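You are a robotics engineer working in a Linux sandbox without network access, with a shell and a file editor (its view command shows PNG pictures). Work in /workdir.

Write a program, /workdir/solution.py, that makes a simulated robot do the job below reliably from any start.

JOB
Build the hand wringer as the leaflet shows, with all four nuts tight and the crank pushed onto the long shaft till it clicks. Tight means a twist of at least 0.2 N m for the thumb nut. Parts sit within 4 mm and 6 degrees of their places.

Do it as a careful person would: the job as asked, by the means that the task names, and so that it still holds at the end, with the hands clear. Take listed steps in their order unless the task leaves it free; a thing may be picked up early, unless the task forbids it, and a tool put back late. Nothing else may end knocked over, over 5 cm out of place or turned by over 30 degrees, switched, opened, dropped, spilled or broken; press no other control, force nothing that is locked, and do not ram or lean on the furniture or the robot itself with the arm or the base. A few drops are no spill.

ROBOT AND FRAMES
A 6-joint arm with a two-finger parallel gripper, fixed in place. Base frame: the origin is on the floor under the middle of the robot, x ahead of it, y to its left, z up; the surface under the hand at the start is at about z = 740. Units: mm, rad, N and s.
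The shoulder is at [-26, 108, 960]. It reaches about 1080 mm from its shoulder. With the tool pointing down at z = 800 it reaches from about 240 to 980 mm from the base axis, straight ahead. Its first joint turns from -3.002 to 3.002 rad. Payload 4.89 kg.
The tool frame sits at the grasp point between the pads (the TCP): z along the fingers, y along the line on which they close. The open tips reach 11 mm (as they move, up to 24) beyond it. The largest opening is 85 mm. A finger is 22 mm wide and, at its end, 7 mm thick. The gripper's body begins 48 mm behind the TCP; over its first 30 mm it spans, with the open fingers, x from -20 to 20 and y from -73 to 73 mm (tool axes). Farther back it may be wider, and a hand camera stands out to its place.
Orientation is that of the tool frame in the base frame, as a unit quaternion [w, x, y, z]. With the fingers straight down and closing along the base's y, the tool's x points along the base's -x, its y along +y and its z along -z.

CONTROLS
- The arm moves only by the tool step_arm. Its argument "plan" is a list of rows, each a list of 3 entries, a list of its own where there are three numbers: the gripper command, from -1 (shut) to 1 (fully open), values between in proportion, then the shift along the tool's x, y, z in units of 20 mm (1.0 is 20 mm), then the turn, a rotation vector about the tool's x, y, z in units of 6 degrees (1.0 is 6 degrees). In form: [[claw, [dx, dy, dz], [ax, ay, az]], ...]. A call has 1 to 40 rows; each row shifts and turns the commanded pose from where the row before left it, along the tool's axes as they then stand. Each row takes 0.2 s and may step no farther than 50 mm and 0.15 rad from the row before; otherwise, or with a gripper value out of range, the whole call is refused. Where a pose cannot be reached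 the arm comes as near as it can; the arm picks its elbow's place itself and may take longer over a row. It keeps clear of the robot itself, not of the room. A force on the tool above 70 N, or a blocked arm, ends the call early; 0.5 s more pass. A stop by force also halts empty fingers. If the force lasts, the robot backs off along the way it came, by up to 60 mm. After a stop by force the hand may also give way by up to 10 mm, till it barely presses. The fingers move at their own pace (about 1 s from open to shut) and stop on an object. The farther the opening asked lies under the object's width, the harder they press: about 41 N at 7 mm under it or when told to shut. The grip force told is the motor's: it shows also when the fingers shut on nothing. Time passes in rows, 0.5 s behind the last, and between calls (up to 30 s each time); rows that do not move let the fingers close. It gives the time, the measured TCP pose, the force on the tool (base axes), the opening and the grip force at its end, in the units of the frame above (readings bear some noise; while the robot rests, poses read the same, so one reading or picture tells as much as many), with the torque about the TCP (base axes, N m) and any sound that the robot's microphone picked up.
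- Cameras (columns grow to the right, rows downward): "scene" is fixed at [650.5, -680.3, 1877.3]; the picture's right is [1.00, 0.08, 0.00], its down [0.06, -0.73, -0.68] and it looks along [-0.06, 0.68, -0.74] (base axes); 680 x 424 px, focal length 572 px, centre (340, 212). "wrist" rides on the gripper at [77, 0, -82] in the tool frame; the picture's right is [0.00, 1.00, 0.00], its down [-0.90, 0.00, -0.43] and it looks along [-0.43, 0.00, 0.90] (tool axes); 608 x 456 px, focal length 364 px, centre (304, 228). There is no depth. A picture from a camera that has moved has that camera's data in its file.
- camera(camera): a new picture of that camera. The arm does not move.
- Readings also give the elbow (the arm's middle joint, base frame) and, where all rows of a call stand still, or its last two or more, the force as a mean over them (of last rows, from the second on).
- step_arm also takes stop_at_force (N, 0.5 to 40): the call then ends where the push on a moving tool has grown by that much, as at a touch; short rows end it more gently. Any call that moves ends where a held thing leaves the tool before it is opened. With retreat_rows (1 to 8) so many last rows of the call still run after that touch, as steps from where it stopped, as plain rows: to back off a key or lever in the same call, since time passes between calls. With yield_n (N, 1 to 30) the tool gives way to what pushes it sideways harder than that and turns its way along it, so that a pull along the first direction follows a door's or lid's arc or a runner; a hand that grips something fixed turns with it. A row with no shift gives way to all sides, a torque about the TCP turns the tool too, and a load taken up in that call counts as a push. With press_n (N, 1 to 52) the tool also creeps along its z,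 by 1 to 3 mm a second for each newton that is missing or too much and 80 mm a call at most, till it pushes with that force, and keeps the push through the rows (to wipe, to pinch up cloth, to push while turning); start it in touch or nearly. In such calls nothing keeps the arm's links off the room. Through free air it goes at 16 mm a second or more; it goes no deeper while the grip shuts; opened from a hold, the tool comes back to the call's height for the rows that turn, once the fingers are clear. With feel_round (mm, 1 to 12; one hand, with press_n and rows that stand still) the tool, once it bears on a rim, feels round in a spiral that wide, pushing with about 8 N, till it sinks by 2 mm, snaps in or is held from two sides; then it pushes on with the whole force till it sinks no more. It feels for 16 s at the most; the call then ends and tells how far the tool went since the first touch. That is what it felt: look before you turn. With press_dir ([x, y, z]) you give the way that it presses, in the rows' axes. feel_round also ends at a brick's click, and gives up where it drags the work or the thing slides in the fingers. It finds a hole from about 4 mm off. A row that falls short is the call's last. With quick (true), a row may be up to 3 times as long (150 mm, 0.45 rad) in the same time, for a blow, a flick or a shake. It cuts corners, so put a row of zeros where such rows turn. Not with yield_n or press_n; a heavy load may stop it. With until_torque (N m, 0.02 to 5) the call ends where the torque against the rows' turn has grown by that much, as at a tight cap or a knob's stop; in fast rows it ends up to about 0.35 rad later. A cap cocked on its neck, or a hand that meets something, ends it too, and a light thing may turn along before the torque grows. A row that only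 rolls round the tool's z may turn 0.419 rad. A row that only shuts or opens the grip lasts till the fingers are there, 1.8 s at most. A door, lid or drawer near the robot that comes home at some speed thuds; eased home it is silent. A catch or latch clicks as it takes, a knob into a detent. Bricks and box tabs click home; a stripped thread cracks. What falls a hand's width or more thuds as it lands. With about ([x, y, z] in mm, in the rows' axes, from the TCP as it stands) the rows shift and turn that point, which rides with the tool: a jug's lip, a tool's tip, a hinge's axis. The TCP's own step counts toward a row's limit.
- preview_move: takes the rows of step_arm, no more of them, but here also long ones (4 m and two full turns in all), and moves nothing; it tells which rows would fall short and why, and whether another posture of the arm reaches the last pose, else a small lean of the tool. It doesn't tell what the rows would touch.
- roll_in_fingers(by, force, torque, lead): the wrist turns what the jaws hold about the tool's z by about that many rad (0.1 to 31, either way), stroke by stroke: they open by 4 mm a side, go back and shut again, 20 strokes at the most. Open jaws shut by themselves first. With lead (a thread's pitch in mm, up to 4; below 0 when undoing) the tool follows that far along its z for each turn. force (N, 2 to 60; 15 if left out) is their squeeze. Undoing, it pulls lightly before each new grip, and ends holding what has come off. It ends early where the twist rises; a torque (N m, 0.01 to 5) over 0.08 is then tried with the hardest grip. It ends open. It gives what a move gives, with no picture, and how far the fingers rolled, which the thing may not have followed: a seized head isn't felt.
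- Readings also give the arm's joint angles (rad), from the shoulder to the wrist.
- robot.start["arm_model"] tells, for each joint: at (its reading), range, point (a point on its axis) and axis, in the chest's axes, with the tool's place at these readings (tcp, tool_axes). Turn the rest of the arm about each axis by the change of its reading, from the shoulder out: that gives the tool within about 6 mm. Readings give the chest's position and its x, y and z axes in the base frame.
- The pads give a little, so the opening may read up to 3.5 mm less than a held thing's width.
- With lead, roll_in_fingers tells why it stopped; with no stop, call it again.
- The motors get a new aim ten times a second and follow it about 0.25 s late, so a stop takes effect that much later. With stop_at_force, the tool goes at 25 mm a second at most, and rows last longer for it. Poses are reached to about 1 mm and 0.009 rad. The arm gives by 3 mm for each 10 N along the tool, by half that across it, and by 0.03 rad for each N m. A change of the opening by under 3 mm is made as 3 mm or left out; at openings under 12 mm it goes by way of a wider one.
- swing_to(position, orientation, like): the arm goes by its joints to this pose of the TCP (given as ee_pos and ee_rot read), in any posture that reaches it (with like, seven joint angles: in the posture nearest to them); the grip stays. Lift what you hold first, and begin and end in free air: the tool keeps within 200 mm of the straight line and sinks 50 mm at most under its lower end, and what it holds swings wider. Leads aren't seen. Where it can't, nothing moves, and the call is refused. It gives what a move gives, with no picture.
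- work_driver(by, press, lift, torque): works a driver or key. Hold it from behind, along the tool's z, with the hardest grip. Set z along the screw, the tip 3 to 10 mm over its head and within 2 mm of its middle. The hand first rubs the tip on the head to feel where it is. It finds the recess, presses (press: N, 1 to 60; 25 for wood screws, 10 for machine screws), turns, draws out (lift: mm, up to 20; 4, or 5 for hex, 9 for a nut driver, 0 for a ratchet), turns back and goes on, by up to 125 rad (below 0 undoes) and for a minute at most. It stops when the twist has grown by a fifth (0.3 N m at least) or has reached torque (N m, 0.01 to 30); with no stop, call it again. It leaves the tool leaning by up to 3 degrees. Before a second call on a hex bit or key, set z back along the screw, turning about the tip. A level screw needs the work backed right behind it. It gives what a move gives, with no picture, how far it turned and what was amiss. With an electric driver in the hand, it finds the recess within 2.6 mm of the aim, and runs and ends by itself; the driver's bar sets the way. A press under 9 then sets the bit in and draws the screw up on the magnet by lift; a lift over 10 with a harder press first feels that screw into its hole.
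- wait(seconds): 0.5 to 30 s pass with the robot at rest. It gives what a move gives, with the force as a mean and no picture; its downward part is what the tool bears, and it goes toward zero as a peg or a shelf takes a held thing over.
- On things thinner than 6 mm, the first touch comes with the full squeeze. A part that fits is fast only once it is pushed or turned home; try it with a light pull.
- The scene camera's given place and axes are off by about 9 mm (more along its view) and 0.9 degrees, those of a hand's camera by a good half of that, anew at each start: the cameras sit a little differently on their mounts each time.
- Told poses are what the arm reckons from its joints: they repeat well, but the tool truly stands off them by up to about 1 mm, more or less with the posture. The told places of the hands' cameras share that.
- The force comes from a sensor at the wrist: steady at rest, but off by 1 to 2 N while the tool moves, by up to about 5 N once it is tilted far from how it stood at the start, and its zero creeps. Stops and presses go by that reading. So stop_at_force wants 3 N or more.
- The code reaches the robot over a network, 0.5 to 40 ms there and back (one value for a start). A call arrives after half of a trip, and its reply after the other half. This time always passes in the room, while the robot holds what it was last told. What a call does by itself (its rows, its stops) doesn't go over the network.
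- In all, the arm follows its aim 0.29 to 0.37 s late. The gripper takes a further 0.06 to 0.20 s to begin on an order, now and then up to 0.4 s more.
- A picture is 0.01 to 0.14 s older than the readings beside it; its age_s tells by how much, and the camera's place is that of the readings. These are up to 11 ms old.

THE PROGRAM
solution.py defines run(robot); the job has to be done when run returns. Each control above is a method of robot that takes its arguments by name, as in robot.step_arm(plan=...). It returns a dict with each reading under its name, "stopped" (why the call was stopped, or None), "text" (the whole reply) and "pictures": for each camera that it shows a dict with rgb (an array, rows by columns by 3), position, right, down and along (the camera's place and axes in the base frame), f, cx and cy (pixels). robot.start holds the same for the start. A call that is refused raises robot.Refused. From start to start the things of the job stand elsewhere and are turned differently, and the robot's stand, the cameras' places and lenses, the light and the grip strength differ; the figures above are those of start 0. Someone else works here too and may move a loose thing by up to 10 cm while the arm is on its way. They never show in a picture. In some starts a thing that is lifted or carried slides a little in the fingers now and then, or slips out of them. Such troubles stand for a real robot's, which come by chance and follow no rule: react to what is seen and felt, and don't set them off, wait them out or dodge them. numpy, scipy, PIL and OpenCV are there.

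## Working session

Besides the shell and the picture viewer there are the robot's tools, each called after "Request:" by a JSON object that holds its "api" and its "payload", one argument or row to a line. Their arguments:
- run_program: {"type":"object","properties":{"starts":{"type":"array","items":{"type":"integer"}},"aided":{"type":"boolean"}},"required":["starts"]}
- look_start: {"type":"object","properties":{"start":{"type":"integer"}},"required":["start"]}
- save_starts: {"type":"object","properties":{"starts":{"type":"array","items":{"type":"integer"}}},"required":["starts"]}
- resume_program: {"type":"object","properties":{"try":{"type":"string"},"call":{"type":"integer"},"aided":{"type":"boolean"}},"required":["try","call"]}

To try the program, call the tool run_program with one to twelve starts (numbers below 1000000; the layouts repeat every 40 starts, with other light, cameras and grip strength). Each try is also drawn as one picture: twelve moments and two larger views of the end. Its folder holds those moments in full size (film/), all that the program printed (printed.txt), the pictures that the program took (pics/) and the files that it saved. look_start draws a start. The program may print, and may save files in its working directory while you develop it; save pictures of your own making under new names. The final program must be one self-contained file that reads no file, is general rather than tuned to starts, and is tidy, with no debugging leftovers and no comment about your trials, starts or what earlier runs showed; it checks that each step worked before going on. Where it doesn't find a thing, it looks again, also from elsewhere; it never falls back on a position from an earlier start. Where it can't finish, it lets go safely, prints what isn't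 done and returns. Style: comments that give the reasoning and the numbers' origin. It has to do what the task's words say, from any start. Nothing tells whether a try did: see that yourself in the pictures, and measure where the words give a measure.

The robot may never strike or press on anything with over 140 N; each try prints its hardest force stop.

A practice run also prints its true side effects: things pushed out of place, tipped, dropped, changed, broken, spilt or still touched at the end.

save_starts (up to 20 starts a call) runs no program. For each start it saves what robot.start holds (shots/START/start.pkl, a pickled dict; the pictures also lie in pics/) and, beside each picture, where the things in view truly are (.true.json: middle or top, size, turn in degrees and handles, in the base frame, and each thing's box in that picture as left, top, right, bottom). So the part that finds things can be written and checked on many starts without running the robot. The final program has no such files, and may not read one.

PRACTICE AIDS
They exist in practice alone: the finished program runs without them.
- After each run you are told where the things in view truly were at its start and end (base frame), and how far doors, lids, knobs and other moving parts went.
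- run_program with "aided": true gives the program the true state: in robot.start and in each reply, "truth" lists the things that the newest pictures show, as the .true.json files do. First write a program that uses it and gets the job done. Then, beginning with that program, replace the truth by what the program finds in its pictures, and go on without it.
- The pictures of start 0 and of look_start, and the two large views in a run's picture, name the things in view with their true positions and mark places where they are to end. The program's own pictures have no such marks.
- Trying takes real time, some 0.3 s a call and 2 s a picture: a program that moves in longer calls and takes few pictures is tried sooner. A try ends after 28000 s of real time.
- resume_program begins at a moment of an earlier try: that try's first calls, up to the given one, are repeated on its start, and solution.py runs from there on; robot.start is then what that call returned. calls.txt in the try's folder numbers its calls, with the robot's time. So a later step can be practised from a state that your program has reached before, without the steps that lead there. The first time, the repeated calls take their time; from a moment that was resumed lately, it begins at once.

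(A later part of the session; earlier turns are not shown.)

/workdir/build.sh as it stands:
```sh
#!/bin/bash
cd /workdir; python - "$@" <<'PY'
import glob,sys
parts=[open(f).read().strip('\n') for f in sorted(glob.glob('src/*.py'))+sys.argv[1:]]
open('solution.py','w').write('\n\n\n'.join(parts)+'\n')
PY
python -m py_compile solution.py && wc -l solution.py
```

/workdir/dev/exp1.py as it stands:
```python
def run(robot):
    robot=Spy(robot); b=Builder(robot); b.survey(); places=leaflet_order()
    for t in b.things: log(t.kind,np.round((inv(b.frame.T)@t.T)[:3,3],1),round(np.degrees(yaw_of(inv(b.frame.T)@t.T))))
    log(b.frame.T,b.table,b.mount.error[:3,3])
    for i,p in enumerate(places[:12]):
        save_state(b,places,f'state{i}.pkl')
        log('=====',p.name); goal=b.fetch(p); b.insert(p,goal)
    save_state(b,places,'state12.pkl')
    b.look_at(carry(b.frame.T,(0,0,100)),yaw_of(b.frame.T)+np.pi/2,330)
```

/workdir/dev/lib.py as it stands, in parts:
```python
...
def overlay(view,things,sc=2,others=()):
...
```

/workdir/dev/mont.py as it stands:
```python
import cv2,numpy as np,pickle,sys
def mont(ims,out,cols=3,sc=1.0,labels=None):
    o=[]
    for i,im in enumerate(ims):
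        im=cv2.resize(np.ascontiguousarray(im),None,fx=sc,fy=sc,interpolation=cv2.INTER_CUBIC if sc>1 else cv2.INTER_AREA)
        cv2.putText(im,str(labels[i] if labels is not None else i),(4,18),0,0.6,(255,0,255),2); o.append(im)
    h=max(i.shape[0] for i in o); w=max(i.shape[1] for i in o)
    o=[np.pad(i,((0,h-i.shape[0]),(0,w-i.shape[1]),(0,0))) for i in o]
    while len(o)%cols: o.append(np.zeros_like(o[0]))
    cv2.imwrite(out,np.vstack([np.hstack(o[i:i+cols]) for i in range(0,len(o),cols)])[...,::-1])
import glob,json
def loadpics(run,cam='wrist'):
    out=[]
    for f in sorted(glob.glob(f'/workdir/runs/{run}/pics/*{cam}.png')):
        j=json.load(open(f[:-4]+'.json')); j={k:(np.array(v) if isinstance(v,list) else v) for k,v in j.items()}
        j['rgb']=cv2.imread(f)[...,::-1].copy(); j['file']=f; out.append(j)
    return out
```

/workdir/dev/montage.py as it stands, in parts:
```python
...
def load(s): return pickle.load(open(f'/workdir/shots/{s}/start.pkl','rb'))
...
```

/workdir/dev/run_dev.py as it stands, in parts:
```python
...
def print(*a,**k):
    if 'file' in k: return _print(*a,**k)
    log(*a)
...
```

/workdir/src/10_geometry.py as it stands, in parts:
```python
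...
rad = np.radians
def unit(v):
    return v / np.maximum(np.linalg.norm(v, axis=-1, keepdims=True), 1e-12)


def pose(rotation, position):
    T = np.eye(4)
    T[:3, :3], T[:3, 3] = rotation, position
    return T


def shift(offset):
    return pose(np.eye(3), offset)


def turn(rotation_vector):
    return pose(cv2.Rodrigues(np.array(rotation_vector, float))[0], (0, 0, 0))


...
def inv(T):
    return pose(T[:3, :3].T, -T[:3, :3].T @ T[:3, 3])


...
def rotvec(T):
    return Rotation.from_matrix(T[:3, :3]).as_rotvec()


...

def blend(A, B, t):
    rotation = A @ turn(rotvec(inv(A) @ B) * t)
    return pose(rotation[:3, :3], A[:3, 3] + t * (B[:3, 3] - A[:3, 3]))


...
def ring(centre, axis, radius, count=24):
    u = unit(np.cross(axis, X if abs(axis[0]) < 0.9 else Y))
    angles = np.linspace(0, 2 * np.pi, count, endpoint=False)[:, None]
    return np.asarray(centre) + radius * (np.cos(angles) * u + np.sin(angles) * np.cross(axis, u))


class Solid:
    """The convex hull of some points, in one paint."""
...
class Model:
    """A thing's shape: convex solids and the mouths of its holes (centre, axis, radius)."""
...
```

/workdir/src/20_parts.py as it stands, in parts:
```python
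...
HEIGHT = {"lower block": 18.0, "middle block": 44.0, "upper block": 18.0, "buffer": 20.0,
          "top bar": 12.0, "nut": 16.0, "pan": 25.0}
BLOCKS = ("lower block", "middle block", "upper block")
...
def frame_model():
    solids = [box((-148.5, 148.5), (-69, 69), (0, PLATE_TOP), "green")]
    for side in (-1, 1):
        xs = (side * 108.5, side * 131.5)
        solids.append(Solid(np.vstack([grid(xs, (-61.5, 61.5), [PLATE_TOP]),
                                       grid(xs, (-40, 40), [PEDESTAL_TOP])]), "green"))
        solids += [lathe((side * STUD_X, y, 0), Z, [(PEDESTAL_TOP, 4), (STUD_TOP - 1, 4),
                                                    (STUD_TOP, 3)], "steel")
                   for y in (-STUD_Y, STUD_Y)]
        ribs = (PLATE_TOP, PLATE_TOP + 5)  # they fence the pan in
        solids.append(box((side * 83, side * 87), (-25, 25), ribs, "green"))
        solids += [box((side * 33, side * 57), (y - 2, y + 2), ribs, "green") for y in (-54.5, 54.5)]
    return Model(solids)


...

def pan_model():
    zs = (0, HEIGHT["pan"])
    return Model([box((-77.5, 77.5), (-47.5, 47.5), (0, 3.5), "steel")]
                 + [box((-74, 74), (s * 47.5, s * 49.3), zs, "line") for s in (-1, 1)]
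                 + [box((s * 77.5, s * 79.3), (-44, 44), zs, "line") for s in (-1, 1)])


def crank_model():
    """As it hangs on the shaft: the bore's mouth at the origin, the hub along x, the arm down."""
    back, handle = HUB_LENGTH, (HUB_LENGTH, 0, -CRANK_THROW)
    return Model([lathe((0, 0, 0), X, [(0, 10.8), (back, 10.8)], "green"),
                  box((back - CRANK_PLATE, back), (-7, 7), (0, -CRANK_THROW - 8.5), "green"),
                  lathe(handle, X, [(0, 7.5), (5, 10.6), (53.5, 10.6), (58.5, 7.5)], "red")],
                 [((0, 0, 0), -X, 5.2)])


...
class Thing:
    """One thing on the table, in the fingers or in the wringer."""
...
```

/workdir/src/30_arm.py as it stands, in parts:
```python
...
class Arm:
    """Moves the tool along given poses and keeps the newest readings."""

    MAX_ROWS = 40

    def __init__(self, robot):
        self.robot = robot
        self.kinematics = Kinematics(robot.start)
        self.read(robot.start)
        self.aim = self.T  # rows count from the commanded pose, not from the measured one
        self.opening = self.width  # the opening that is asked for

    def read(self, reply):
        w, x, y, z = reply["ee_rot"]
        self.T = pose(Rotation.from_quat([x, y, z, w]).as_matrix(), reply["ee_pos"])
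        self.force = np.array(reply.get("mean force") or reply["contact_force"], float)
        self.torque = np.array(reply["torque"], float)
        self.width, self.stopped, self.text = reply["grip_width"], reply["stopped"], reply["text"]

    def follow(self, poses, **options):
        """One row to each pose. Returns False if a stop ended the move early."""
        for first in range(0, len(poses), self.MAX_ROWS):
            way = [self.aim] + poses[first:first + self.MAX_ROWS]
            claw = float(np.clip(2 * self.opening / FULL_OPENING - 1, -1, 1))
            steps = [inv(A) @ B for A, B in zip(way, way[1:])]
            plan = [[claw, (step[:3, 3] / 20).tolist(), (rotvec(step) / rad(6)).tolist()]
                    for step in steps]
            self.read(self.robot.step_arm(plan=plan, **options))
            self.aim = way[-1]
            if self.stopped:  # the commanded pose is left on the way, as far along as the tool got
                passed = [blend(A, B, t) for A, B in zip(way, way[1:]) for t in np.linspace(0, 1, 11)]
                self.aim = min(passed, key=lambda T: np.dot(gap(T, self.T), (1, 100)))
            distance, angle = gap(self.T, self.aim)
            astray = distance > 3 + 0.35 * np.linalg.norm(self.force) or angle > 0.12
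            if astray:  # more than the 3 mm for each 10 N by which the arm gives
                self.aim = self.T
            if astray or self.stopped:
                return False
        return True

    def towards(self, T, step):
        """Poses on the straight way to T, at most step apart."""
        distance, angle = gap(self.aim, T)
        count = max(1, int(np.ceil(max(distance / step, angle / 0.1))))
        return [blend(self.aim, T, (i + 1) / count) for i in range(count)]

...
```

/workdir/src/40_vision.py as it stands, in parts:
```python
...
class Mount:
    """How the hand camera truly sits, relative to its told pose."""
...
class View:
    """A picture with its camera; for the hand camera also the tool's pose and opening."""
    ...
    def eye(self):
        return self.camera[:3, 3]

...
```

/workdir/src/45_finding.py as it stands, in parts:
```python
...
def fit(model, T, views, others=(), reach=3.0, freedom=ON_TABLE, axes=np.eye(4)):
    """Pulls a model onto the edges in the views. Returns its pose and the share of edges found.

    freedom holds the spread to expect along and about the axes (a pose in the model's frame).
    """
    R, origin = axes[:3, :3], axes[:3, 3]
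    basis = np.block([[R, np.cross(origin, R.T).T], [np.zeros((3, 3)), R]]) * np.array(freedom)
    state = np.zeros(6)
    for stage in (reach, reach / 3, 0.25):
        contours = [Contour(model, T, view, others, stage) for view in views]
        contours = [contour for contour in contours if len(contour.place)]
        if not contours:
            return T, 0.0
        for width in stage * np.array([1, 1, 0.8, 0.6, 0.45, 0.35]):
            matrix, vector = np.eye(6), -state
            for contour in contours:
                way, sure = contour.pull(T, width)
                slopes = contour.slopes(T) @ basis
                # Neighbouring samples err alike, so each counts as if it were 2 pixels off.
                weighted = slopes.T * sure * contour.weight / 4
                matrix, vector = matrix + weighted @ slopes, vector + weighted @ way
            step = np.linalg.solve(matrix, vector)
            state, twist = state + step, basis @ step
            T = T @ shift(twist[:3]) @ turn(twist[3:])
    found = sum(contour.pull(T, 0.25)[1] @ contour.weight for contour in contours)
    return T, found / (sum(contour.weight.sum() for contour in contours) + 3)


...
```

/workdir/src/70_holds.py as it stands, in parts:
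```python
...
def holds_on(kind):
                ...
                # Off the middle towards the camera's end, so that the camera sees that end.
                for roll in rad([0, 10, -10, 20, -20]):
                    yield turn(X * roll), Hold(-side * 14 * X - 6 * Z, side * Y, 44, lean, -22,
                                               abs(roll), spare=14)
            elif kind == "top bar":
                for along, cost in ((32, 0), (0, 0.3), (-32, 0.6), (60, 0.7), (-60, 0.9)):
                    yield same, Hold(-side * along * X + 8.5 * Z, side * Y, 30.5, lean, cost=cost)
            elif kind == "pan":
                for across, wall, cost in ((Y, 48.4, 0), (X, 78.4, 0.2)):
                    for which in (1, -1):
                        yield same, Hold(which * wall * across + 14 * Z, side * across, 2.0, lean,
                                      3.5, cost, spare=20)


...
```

View /workdir/view/a.png

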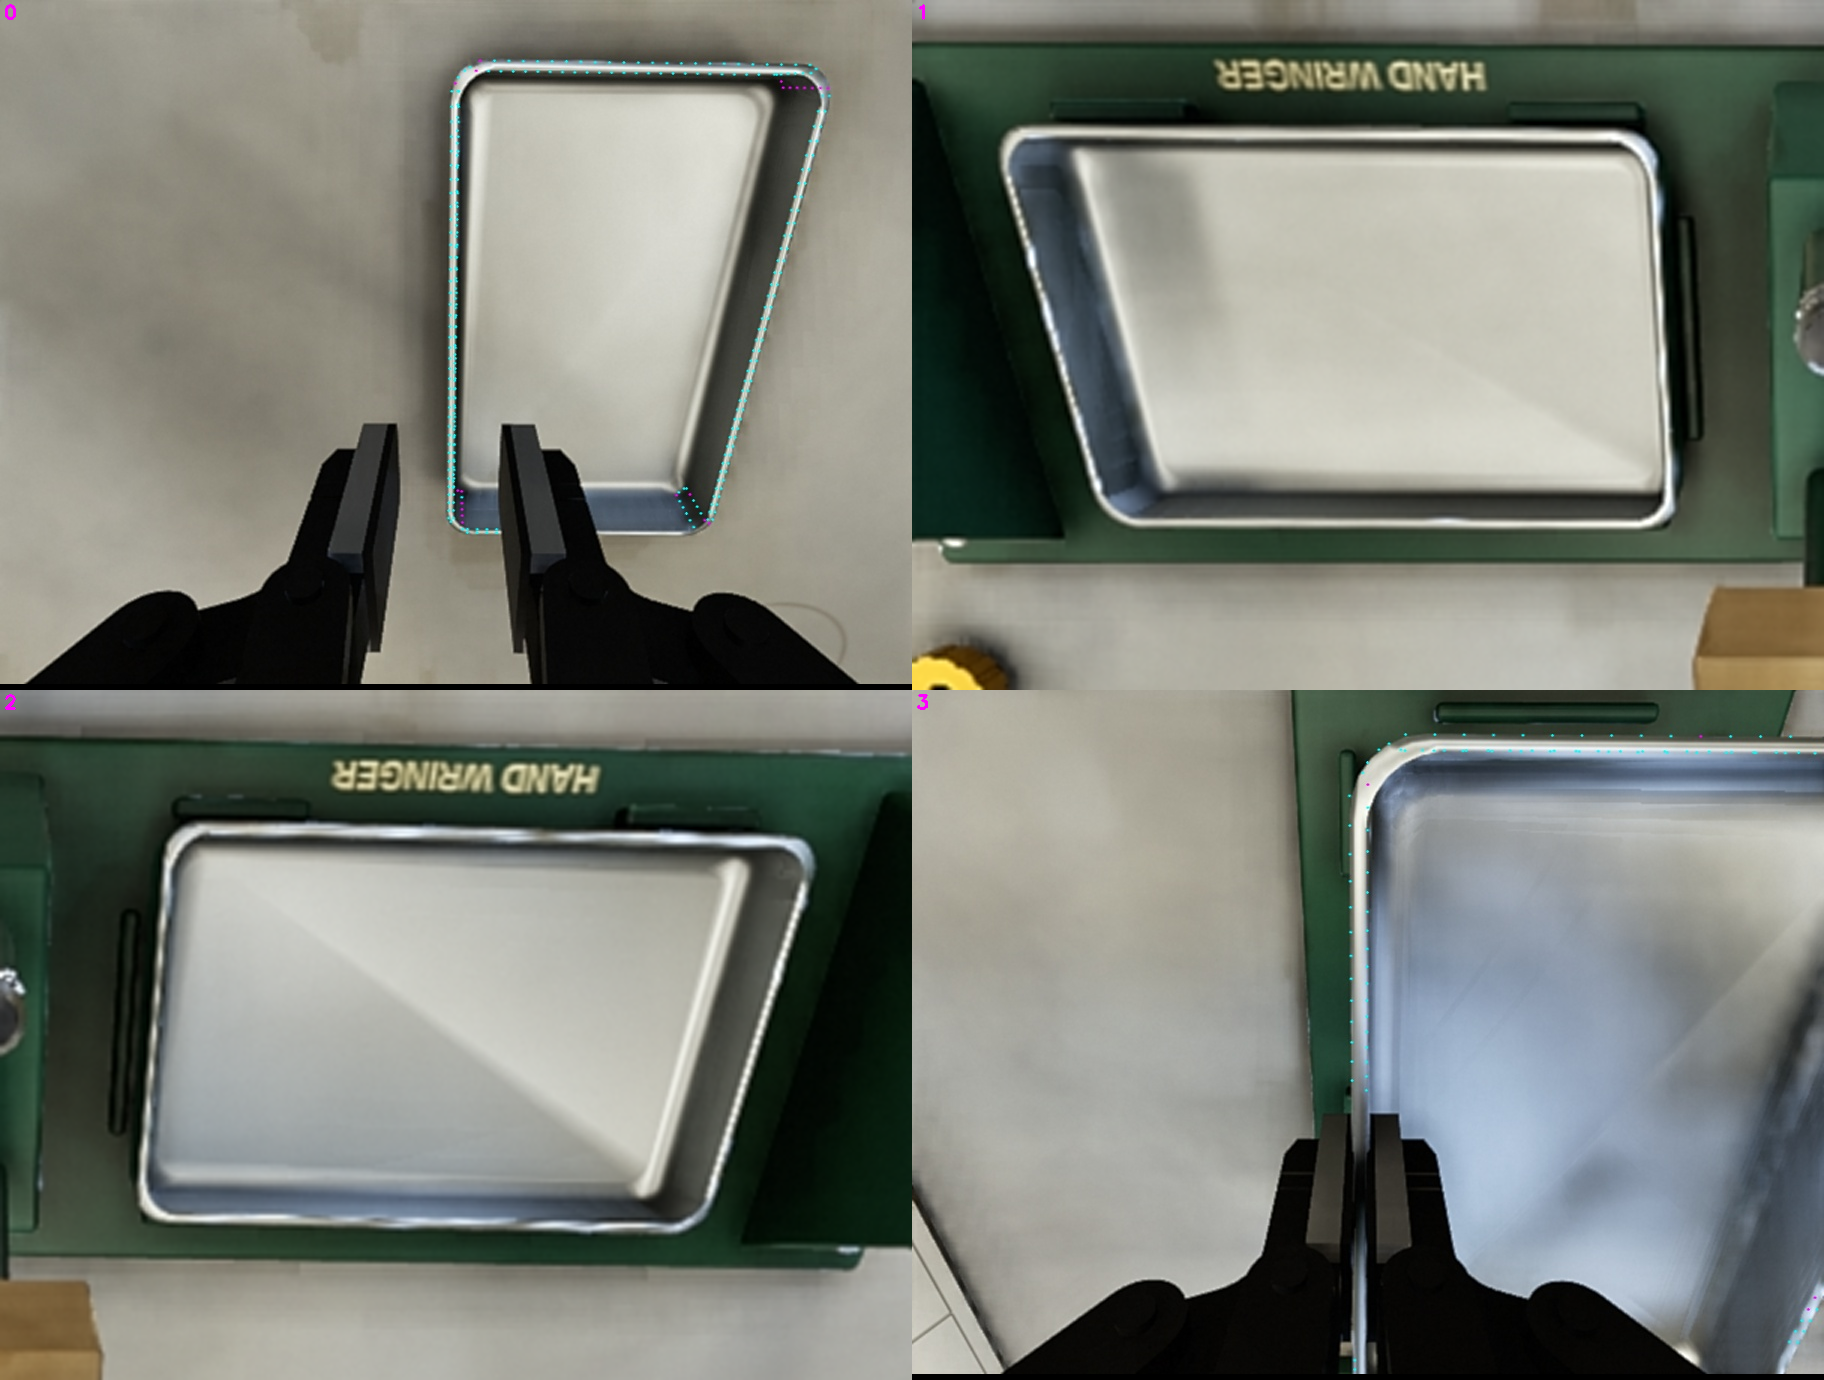

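```bash
cd /workdir && python - <<'EOF'
p='src/30_arm.py'; s=open(p).read()
a=s.index('        self.aim = self.T  # rows count'); b=s.index('        self.opening = self.width')
s=s[:a]+'''        self.aim, self.doubt = self.T, np.diag(self.NOISE ** 2)  # the commanded pose, its covariance
'''+s[b:]
s=s.replace('''    MAX_ROWS = 40
''','''    MAX_ROWS = 40
    NOISE = np.repeat([0.5, 0.004], 3)  # how far stiction leaves the tool off the commanded pose
''')
a=s.index('            self.aim = way[-1]'); b=s.index('    def towards(')
s=s[:a]+'''            if not self.reckon(way) or self.stopped:
                return False
        return True

    def reckon(self, way):
        """Keeps track of the commanded pose, from which the rows count but which is not told.

        A Kalman filter: since rows go along the tool's axes, a tenth of a degree that is reckoned
        wrongly grows to a millimetre on a long move. Returns whether the tool kept to the way.
        """
        self.aim = way[-1]
        if self.stopped:  # it is left on the line of a row, as far along as the tool got
            passed = [(blend(A, B, t), twist(A, B)) for A, B in zip(way, way[1:])
                      for t in np.linspace(0, 1, 11) if np.any(A != B)] or [(self.aim, np.zeros(6))]
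            self.aim, row = min(passed, key=lambda p: np.linalg.norm(twist(p[0], self.T) / self.NOISE))
            self.doubt = self.doubt + 9 * np.outer(row, row)
        spreading = np.eye(6)
        spreading[:3, 3:] = np.cross(np.eye(3), self.aim[:3, 3] - way[0][:3, 3]).T
        self.doubt = spreading @ self.doubt @ spreading.T + np.diag((self.NOISE / 30) ** 2)
        # The arm gives by 0.3 mm for each N and by 0.03 rad for each N m.
        noise = self.NOISE + np.repeat([0.3 * np.linalg.norm(self.force),
                                        0.03 * np.linalg.norm(self.torque)], 3)
        miss, spread = twist(self.aim, self.T), self.doubt + np.diag(noise ** 2)
        if np.any(abs(miss) > 5 * np.sqrt(np.diag(spread))):
            self.aim, self.doubt = self.T, np.diag((2 * noise) ** 2)
            return False
        gain = self.doubt @ np.linalg.inv(spread)
        step, self.doubt = gain @ miss, self.doubt - gain @ self.doubt
        self.aim = pose((turn(step[3:]) @ self.aim)[:3, :3], self.aim[:3, 3] + step[:3])
        return True

'''+s[b:]
open(p,'w').write(s)
p='src/10_geometry.py'; s=open(p).read()
s=s.replace('''def blend(A, B, t):''','''def twist(A, B):
    """The shift and the turn from A to B, in base axes."""
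    return np.r_[B[:3, 3] - A[:3, 3], rotvec(B @ inv(A))]


def blend(A, B, t):''')
open(p,'w').write(s)
p='src/45_finding.py'; s=open(p).read()
s=s.replace('''            state, twist = state + step, basis @ step
            T = T @ shift(twist[:3]) @ turn(twist[3:])''','''            state, move = state + step, basis @ step
            T = T @ shift(move[:3]) @ turn(move[3:])''')
open(p,'w').write(s)
p='src/20_parts.py'; s=open(p).read()
a=s.index('def pan_model'); b=s.index('def crank_model')
s=s[:a]+'''def pan_model():
    """160 x 100 mm over a 3 mm bead that runs round the rim; the tub counts as filled."""
    def outline(radius, z):
        return [(x + radius * np.cos(a), y + radius * np.sin(a), z)
                for i, (x, y) in enumerate(((72, 42), (-72, 42), (-72, -42), (72, -42)))
                for a in rad(90 * i + np.array([0, 45, 90]))]

    rim = np.array(outline(PAN_R, PAN_Z))
    beads = [Solid(np.vstack([ring(end, unit(b - a), BEAD, 12) for end in (a, b)]), "line")
             for a, b in zip(rim, np.roll(rim, 1, 0))]
    return Model([Solid(outline(5, 0) + outline(PAN_R, 2) + outline(PAN_R, PAN_Z), "steel")] + beads)


'''+s[b:]
s=s.replace("def pan_model():","PAN_R,PAN_Z,BEAD=6.5,24.5,1.5\ndef pan_model():")
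open(p,'w').write(s)
EOF
cat >> dev/lib.py <<'EOF'
def load_view(run,n):
    d=pickle.load(open(f'/workdir/runs/{run}/v{n:03d}.pkl','rb')); T=d['told']; m=Mount(); m.error=d['error']
    pic=dict(rgb=d['rgb'],right=T[:3,0],down=T[:3,1],along=T[:3,2],position=T[:3,3],f=d['focal'],cx=d['centre'][0]+.5,cy=d['centre'][1]+.5)
    return View(pic,m,d['tool'],d['opening'])
def load_things(run,n):
    d=pickle.load(open(f'/workdir/runs/{run}/state{n}.pkl','rb')); return [Thing(k,T) for k,T,l in d['things']]
EOF
cat > dev/t14.py <<'EOF'
from lib import *
th=load_things('011_start4',0); F=[t for t in th if t.kind=='frame'][0]; pan=[t for t in th if t.kind=='pan'][0]
v9=load_view('011_start4',9); v14=load_view('011_start4',14); v16=load_view('011_start4',16); v20=load_view('011_start4',20)
for R,Zp,B in [(6.5,24.5,1.5),(6.0,24.5,1.5),(7,24.5,1.5),(6.5,23.5,1.5),(6.5,25.5,1.5),(6.5,24.5,1.2),(6.5,24.5,1.8)]:
    import lib; lib.PAN_R,lib.PAN_Z,lib.BEAD=R,Zp,B; m=pan_model()
    T,sc=fit(m,pan.T,[v9],(),2.0); T2,sc2=fit(m,pan.T,[v9],(),2.0,(10,10,10,0.1,0.1,0.2))
    T3,sc3=fit(m,F.T@shift(Z*8),[v14,v16],[F],2.0,(10,10,10,0.1,0.1,0.2))
    print(R,Zp,B,T[:3,3],round(sc,2),T2[:3,3],np.degrees(rotvec(inv(T)@T2)),round(sc2,2),(inv(F.T)@T3)[:3,3],np.degrees(rotvec(inv(F.T)@T3)),round(sc3,2))
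lib.PAN_R,lib.PAN_Z,lib.BEAD=6.5,24.5,1.5; m=pan_model(); pan.model=m
pan.T=fit(m,pan.T,[v9],(),2.0)[0]
a=overlay(v9,[pan],3)[100:1100,850:1700]
pan.T=fit(m,F.T@shift(Z*8),[v14,v16],[F],2.0,(10,10,10,0.1,0.1,0.2))[0]
mont([a,overlay(v14,[pan,F],3,[pan,F])[:700,:950]],'/workdir/view/a.png',2)
EOF
cd dev && timeout 300 python t14.py
```

```text
6.5 24.5 1.5 [ 494.89 -657.13  740.1 ] 0.75 [ 495.56 -657.06  738.23] [-1.03  0.07  0.04] 0.77 [ 0.07 -0.32  8.4 ] [ 0.35  0.22 -0.19] 0.81
6.0 24.5 1.5 [ 494.8  -656.65  740.1 ] 0.76 [ 495.23 -656.66  739.52] [-1.4   0.06 -0.04] 0.77 [-0.02 -0.29  9.43] [ 1.39  0.21 -0.18] 0.81
7 24.5 1.5 [ 495.45 -657.79  740.1 ] 0.67 [ 495.79 -657.44  737.09] [-0.42 -0.13 -0.1 ] 0.77 [ 0.59 -0.28  7.24] [-0.49  1.28 -0.11] 0.8
6.5 23.5 1.5 [ 495.12 -657.03  740.1 ] 0.77 [ 495.51 -657.09  739.3 ] [-0.93 -0.01  0.03] 0.77 [ 0.1  -0.33  9.4 ] [ 0.35  0.25 -0.19] 0.81
6.5 25.5 1.5 [ 495.01 -657.37  740.1 ] 0.69 [ 495.58 -657.09  737.23] [-1.04  0.04 -0.1 ] 0.77 [ 0.04 -0.3   7.39] [ 0.37  0.21 -0.19] 0.81
6.5 24.5 1.2 [ 495.01 -657.12  740.1 ] 0.81 [ 495.35 -657.09  739.15] [-0.65 -0.06  0.02] 0.81 [ 0.07 -0.23  8.98] [ 0.53  0.2  -0.18] 0.81
6.5 24.5 1.8 [ 494.24 -657.56  740.1 ] 0.63 [ 495.34 -657.36  738.36] [ 1.36 -0.47  0.22] 0.68 [ 0.22 -0.34  7.74] [ 0.34  0.52 -0.17] 0.8
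```

View /workdir/view/a.png

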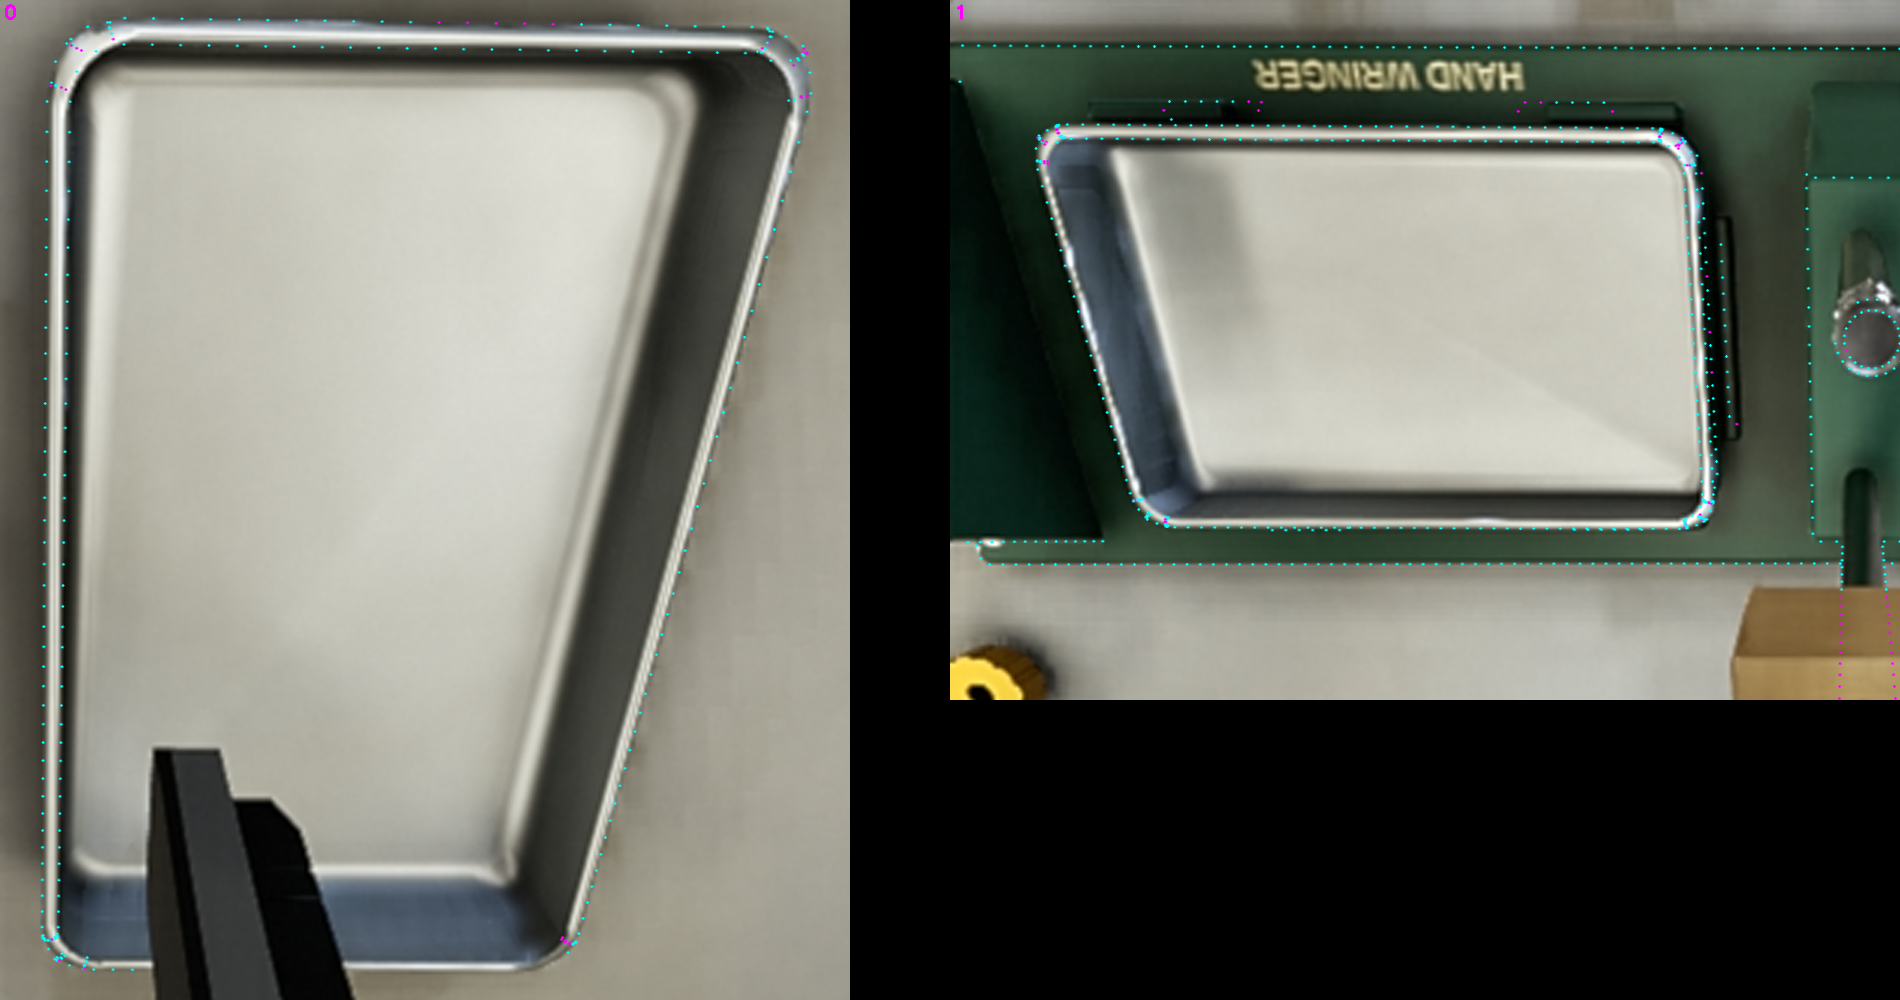

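```bash
cd /workdir && python - <<'EOF'
p='src/20_parts.py'; s=open(p).read()
s=s.replace("PAN_R,PAN_Z,BEAD=6.5,24.5,1.5\n","").replace("PAN_R","6.5").replace("PAN_Z","24.5").replace("BEAD","1.25").replace("a 3 mm bead","a 2.5 mm bead")
s=s.replace("(side * 33, side * 57)","(side * 34, side * 66)").replace('"pan": 25.0','"pan": 26.0')
open(p,'w').write(s)
p='src/70_holds.py'; s=open(p).read()
s=s.replace("((Y, 48.4, 0), (X, 78.4, 0.2))","((Y, 48.5, 0), (X, 78.5, 0.2))").replace("side * across, 2.0, lean","side * across, 3.0, lean")
open(p,'w').write(s)
EOF
./build.sh dev/run_dev.py dev/exp1.py
```

```text
1722 solution.py
```

Request:
{"api": "run_program", "payload": {
  "starts": [4]
}}

```text
start 4: the program crashed; ended at 297 s after 129 calls; force stops 0; side effects: wr press is still touched; picture: runs/013_start4/film.png
truly, at the start (base frame, mm): lower bearing block middle [581.0, -76.0, 749.0], turned 47.0 degrees; middle bearing block middle [632.0, -22.0, 762.0], turned -44.0 degrees; upper bearing block middle [482.0, -163.0, 754.0], turned -38.0 degrees; rubber buffer middle [673.0, -619.0, 750.0], turned -59.0 degrees; lower bearing block middle [619.0, -165.0, 749.0], turned 45.0 degrees; middle bearing block middle [553.0, -186.0, 762.0], turned -88.0 degrees; upper bearing block middle [323.0, -337.0, 754.0], turned -34.0 degrees; rubber buffer middle [497.0, -316.0, 750.0], turned 146.0 degrees; drive roller middle [882.0, -61.0, 768.0], turned -135.0 degrees; pressure roller middle [950.0, -13.0, 768.0], turned -135.0 degrees; top bar middle [809.0, -112.0, 746.0], turned -45.0 degrees; drip pan middle [495.0, -658.0, 753.0], turned -94.0 degrees; thumb nut middle [628.0, -497.0, 748.0], turned 5.0 degrees; thumb nut middle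 [497.0, -428.0, 748.0], turned 15.0 degrees; thumb nut middle [398.0, -279.0, 748.0], turned 180.0 degrees; thumb nut middle [251.0, -651.0, 748.0], turned 162.0 degrees
truly, at the end (base frame, mm): lower bearing block middle [746.0, -222.0, 824.0], turned 45.0 degrees; middle bearing block middle [577.0, -392.0, 855.0], turned -134.0 degrees; upper bearing block middle [482.0, -163.0, 754.0], turned -38.0 degrees; lower bearing block middle [576.0, -392.0, 824.0], turned 44.0 degrees; middle bearing block middle [745.0, -223.0, 855.0], turned -135.0 degrees; upper bearing block middle [323.0, -337.0, 754.0], turned -34.0 degrees; rubber buffer middle [497.0, -316.0, 750.0], turned 146.0 degrees; drive roller middle [651.0, -317.0, 832.0], turned -45.0 degrees; pressure roller middle [660.0, -306.0, 967.0], turned -42.0 degrees; top bar middle [809.0, -112.0, 746.0], turned -45.0 degrees; drip pan middle [661.0, -306.0, 761.0], turned 45.0 degrees; thumb nut middle [497.0, -428.0, 748.0], turned 15.0 degrees; thumb nut middle [398.0, -279.0, 748.0], turned 180.0 degrees; thumb nut middle [251.0, -651.0, 748.0], turned 162.0 degrees; wringer crank middle [376.0, -492.0, 751.0], turned -166.0 degrees; leaflet middle [1033.0, -429.0, 873.0], turned -135.0 degrees
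Traceback (most recent call last):
  File "solution.py", line 1720, in run
    log('=====',p.name); goal=b.fetch(p); b.insert(p,goal)
                                          ~~~~~~~~^^^^^^^^
  File "solution.py", line 1629, in insert
    seated = self.sight(place, goal)
  File "solution.py", line 1586, in sight
    self.measure(self.picture())
    ~~~~~~~~~~~~^^^^^^^^^^^^^^^^
  File "solution.py", line 1558, in measure
    raise Trouble(f"the {held.kind} is not seen in the fingers")
<run_path>.Trouble: the pressure roller is not seen in the fingers
```

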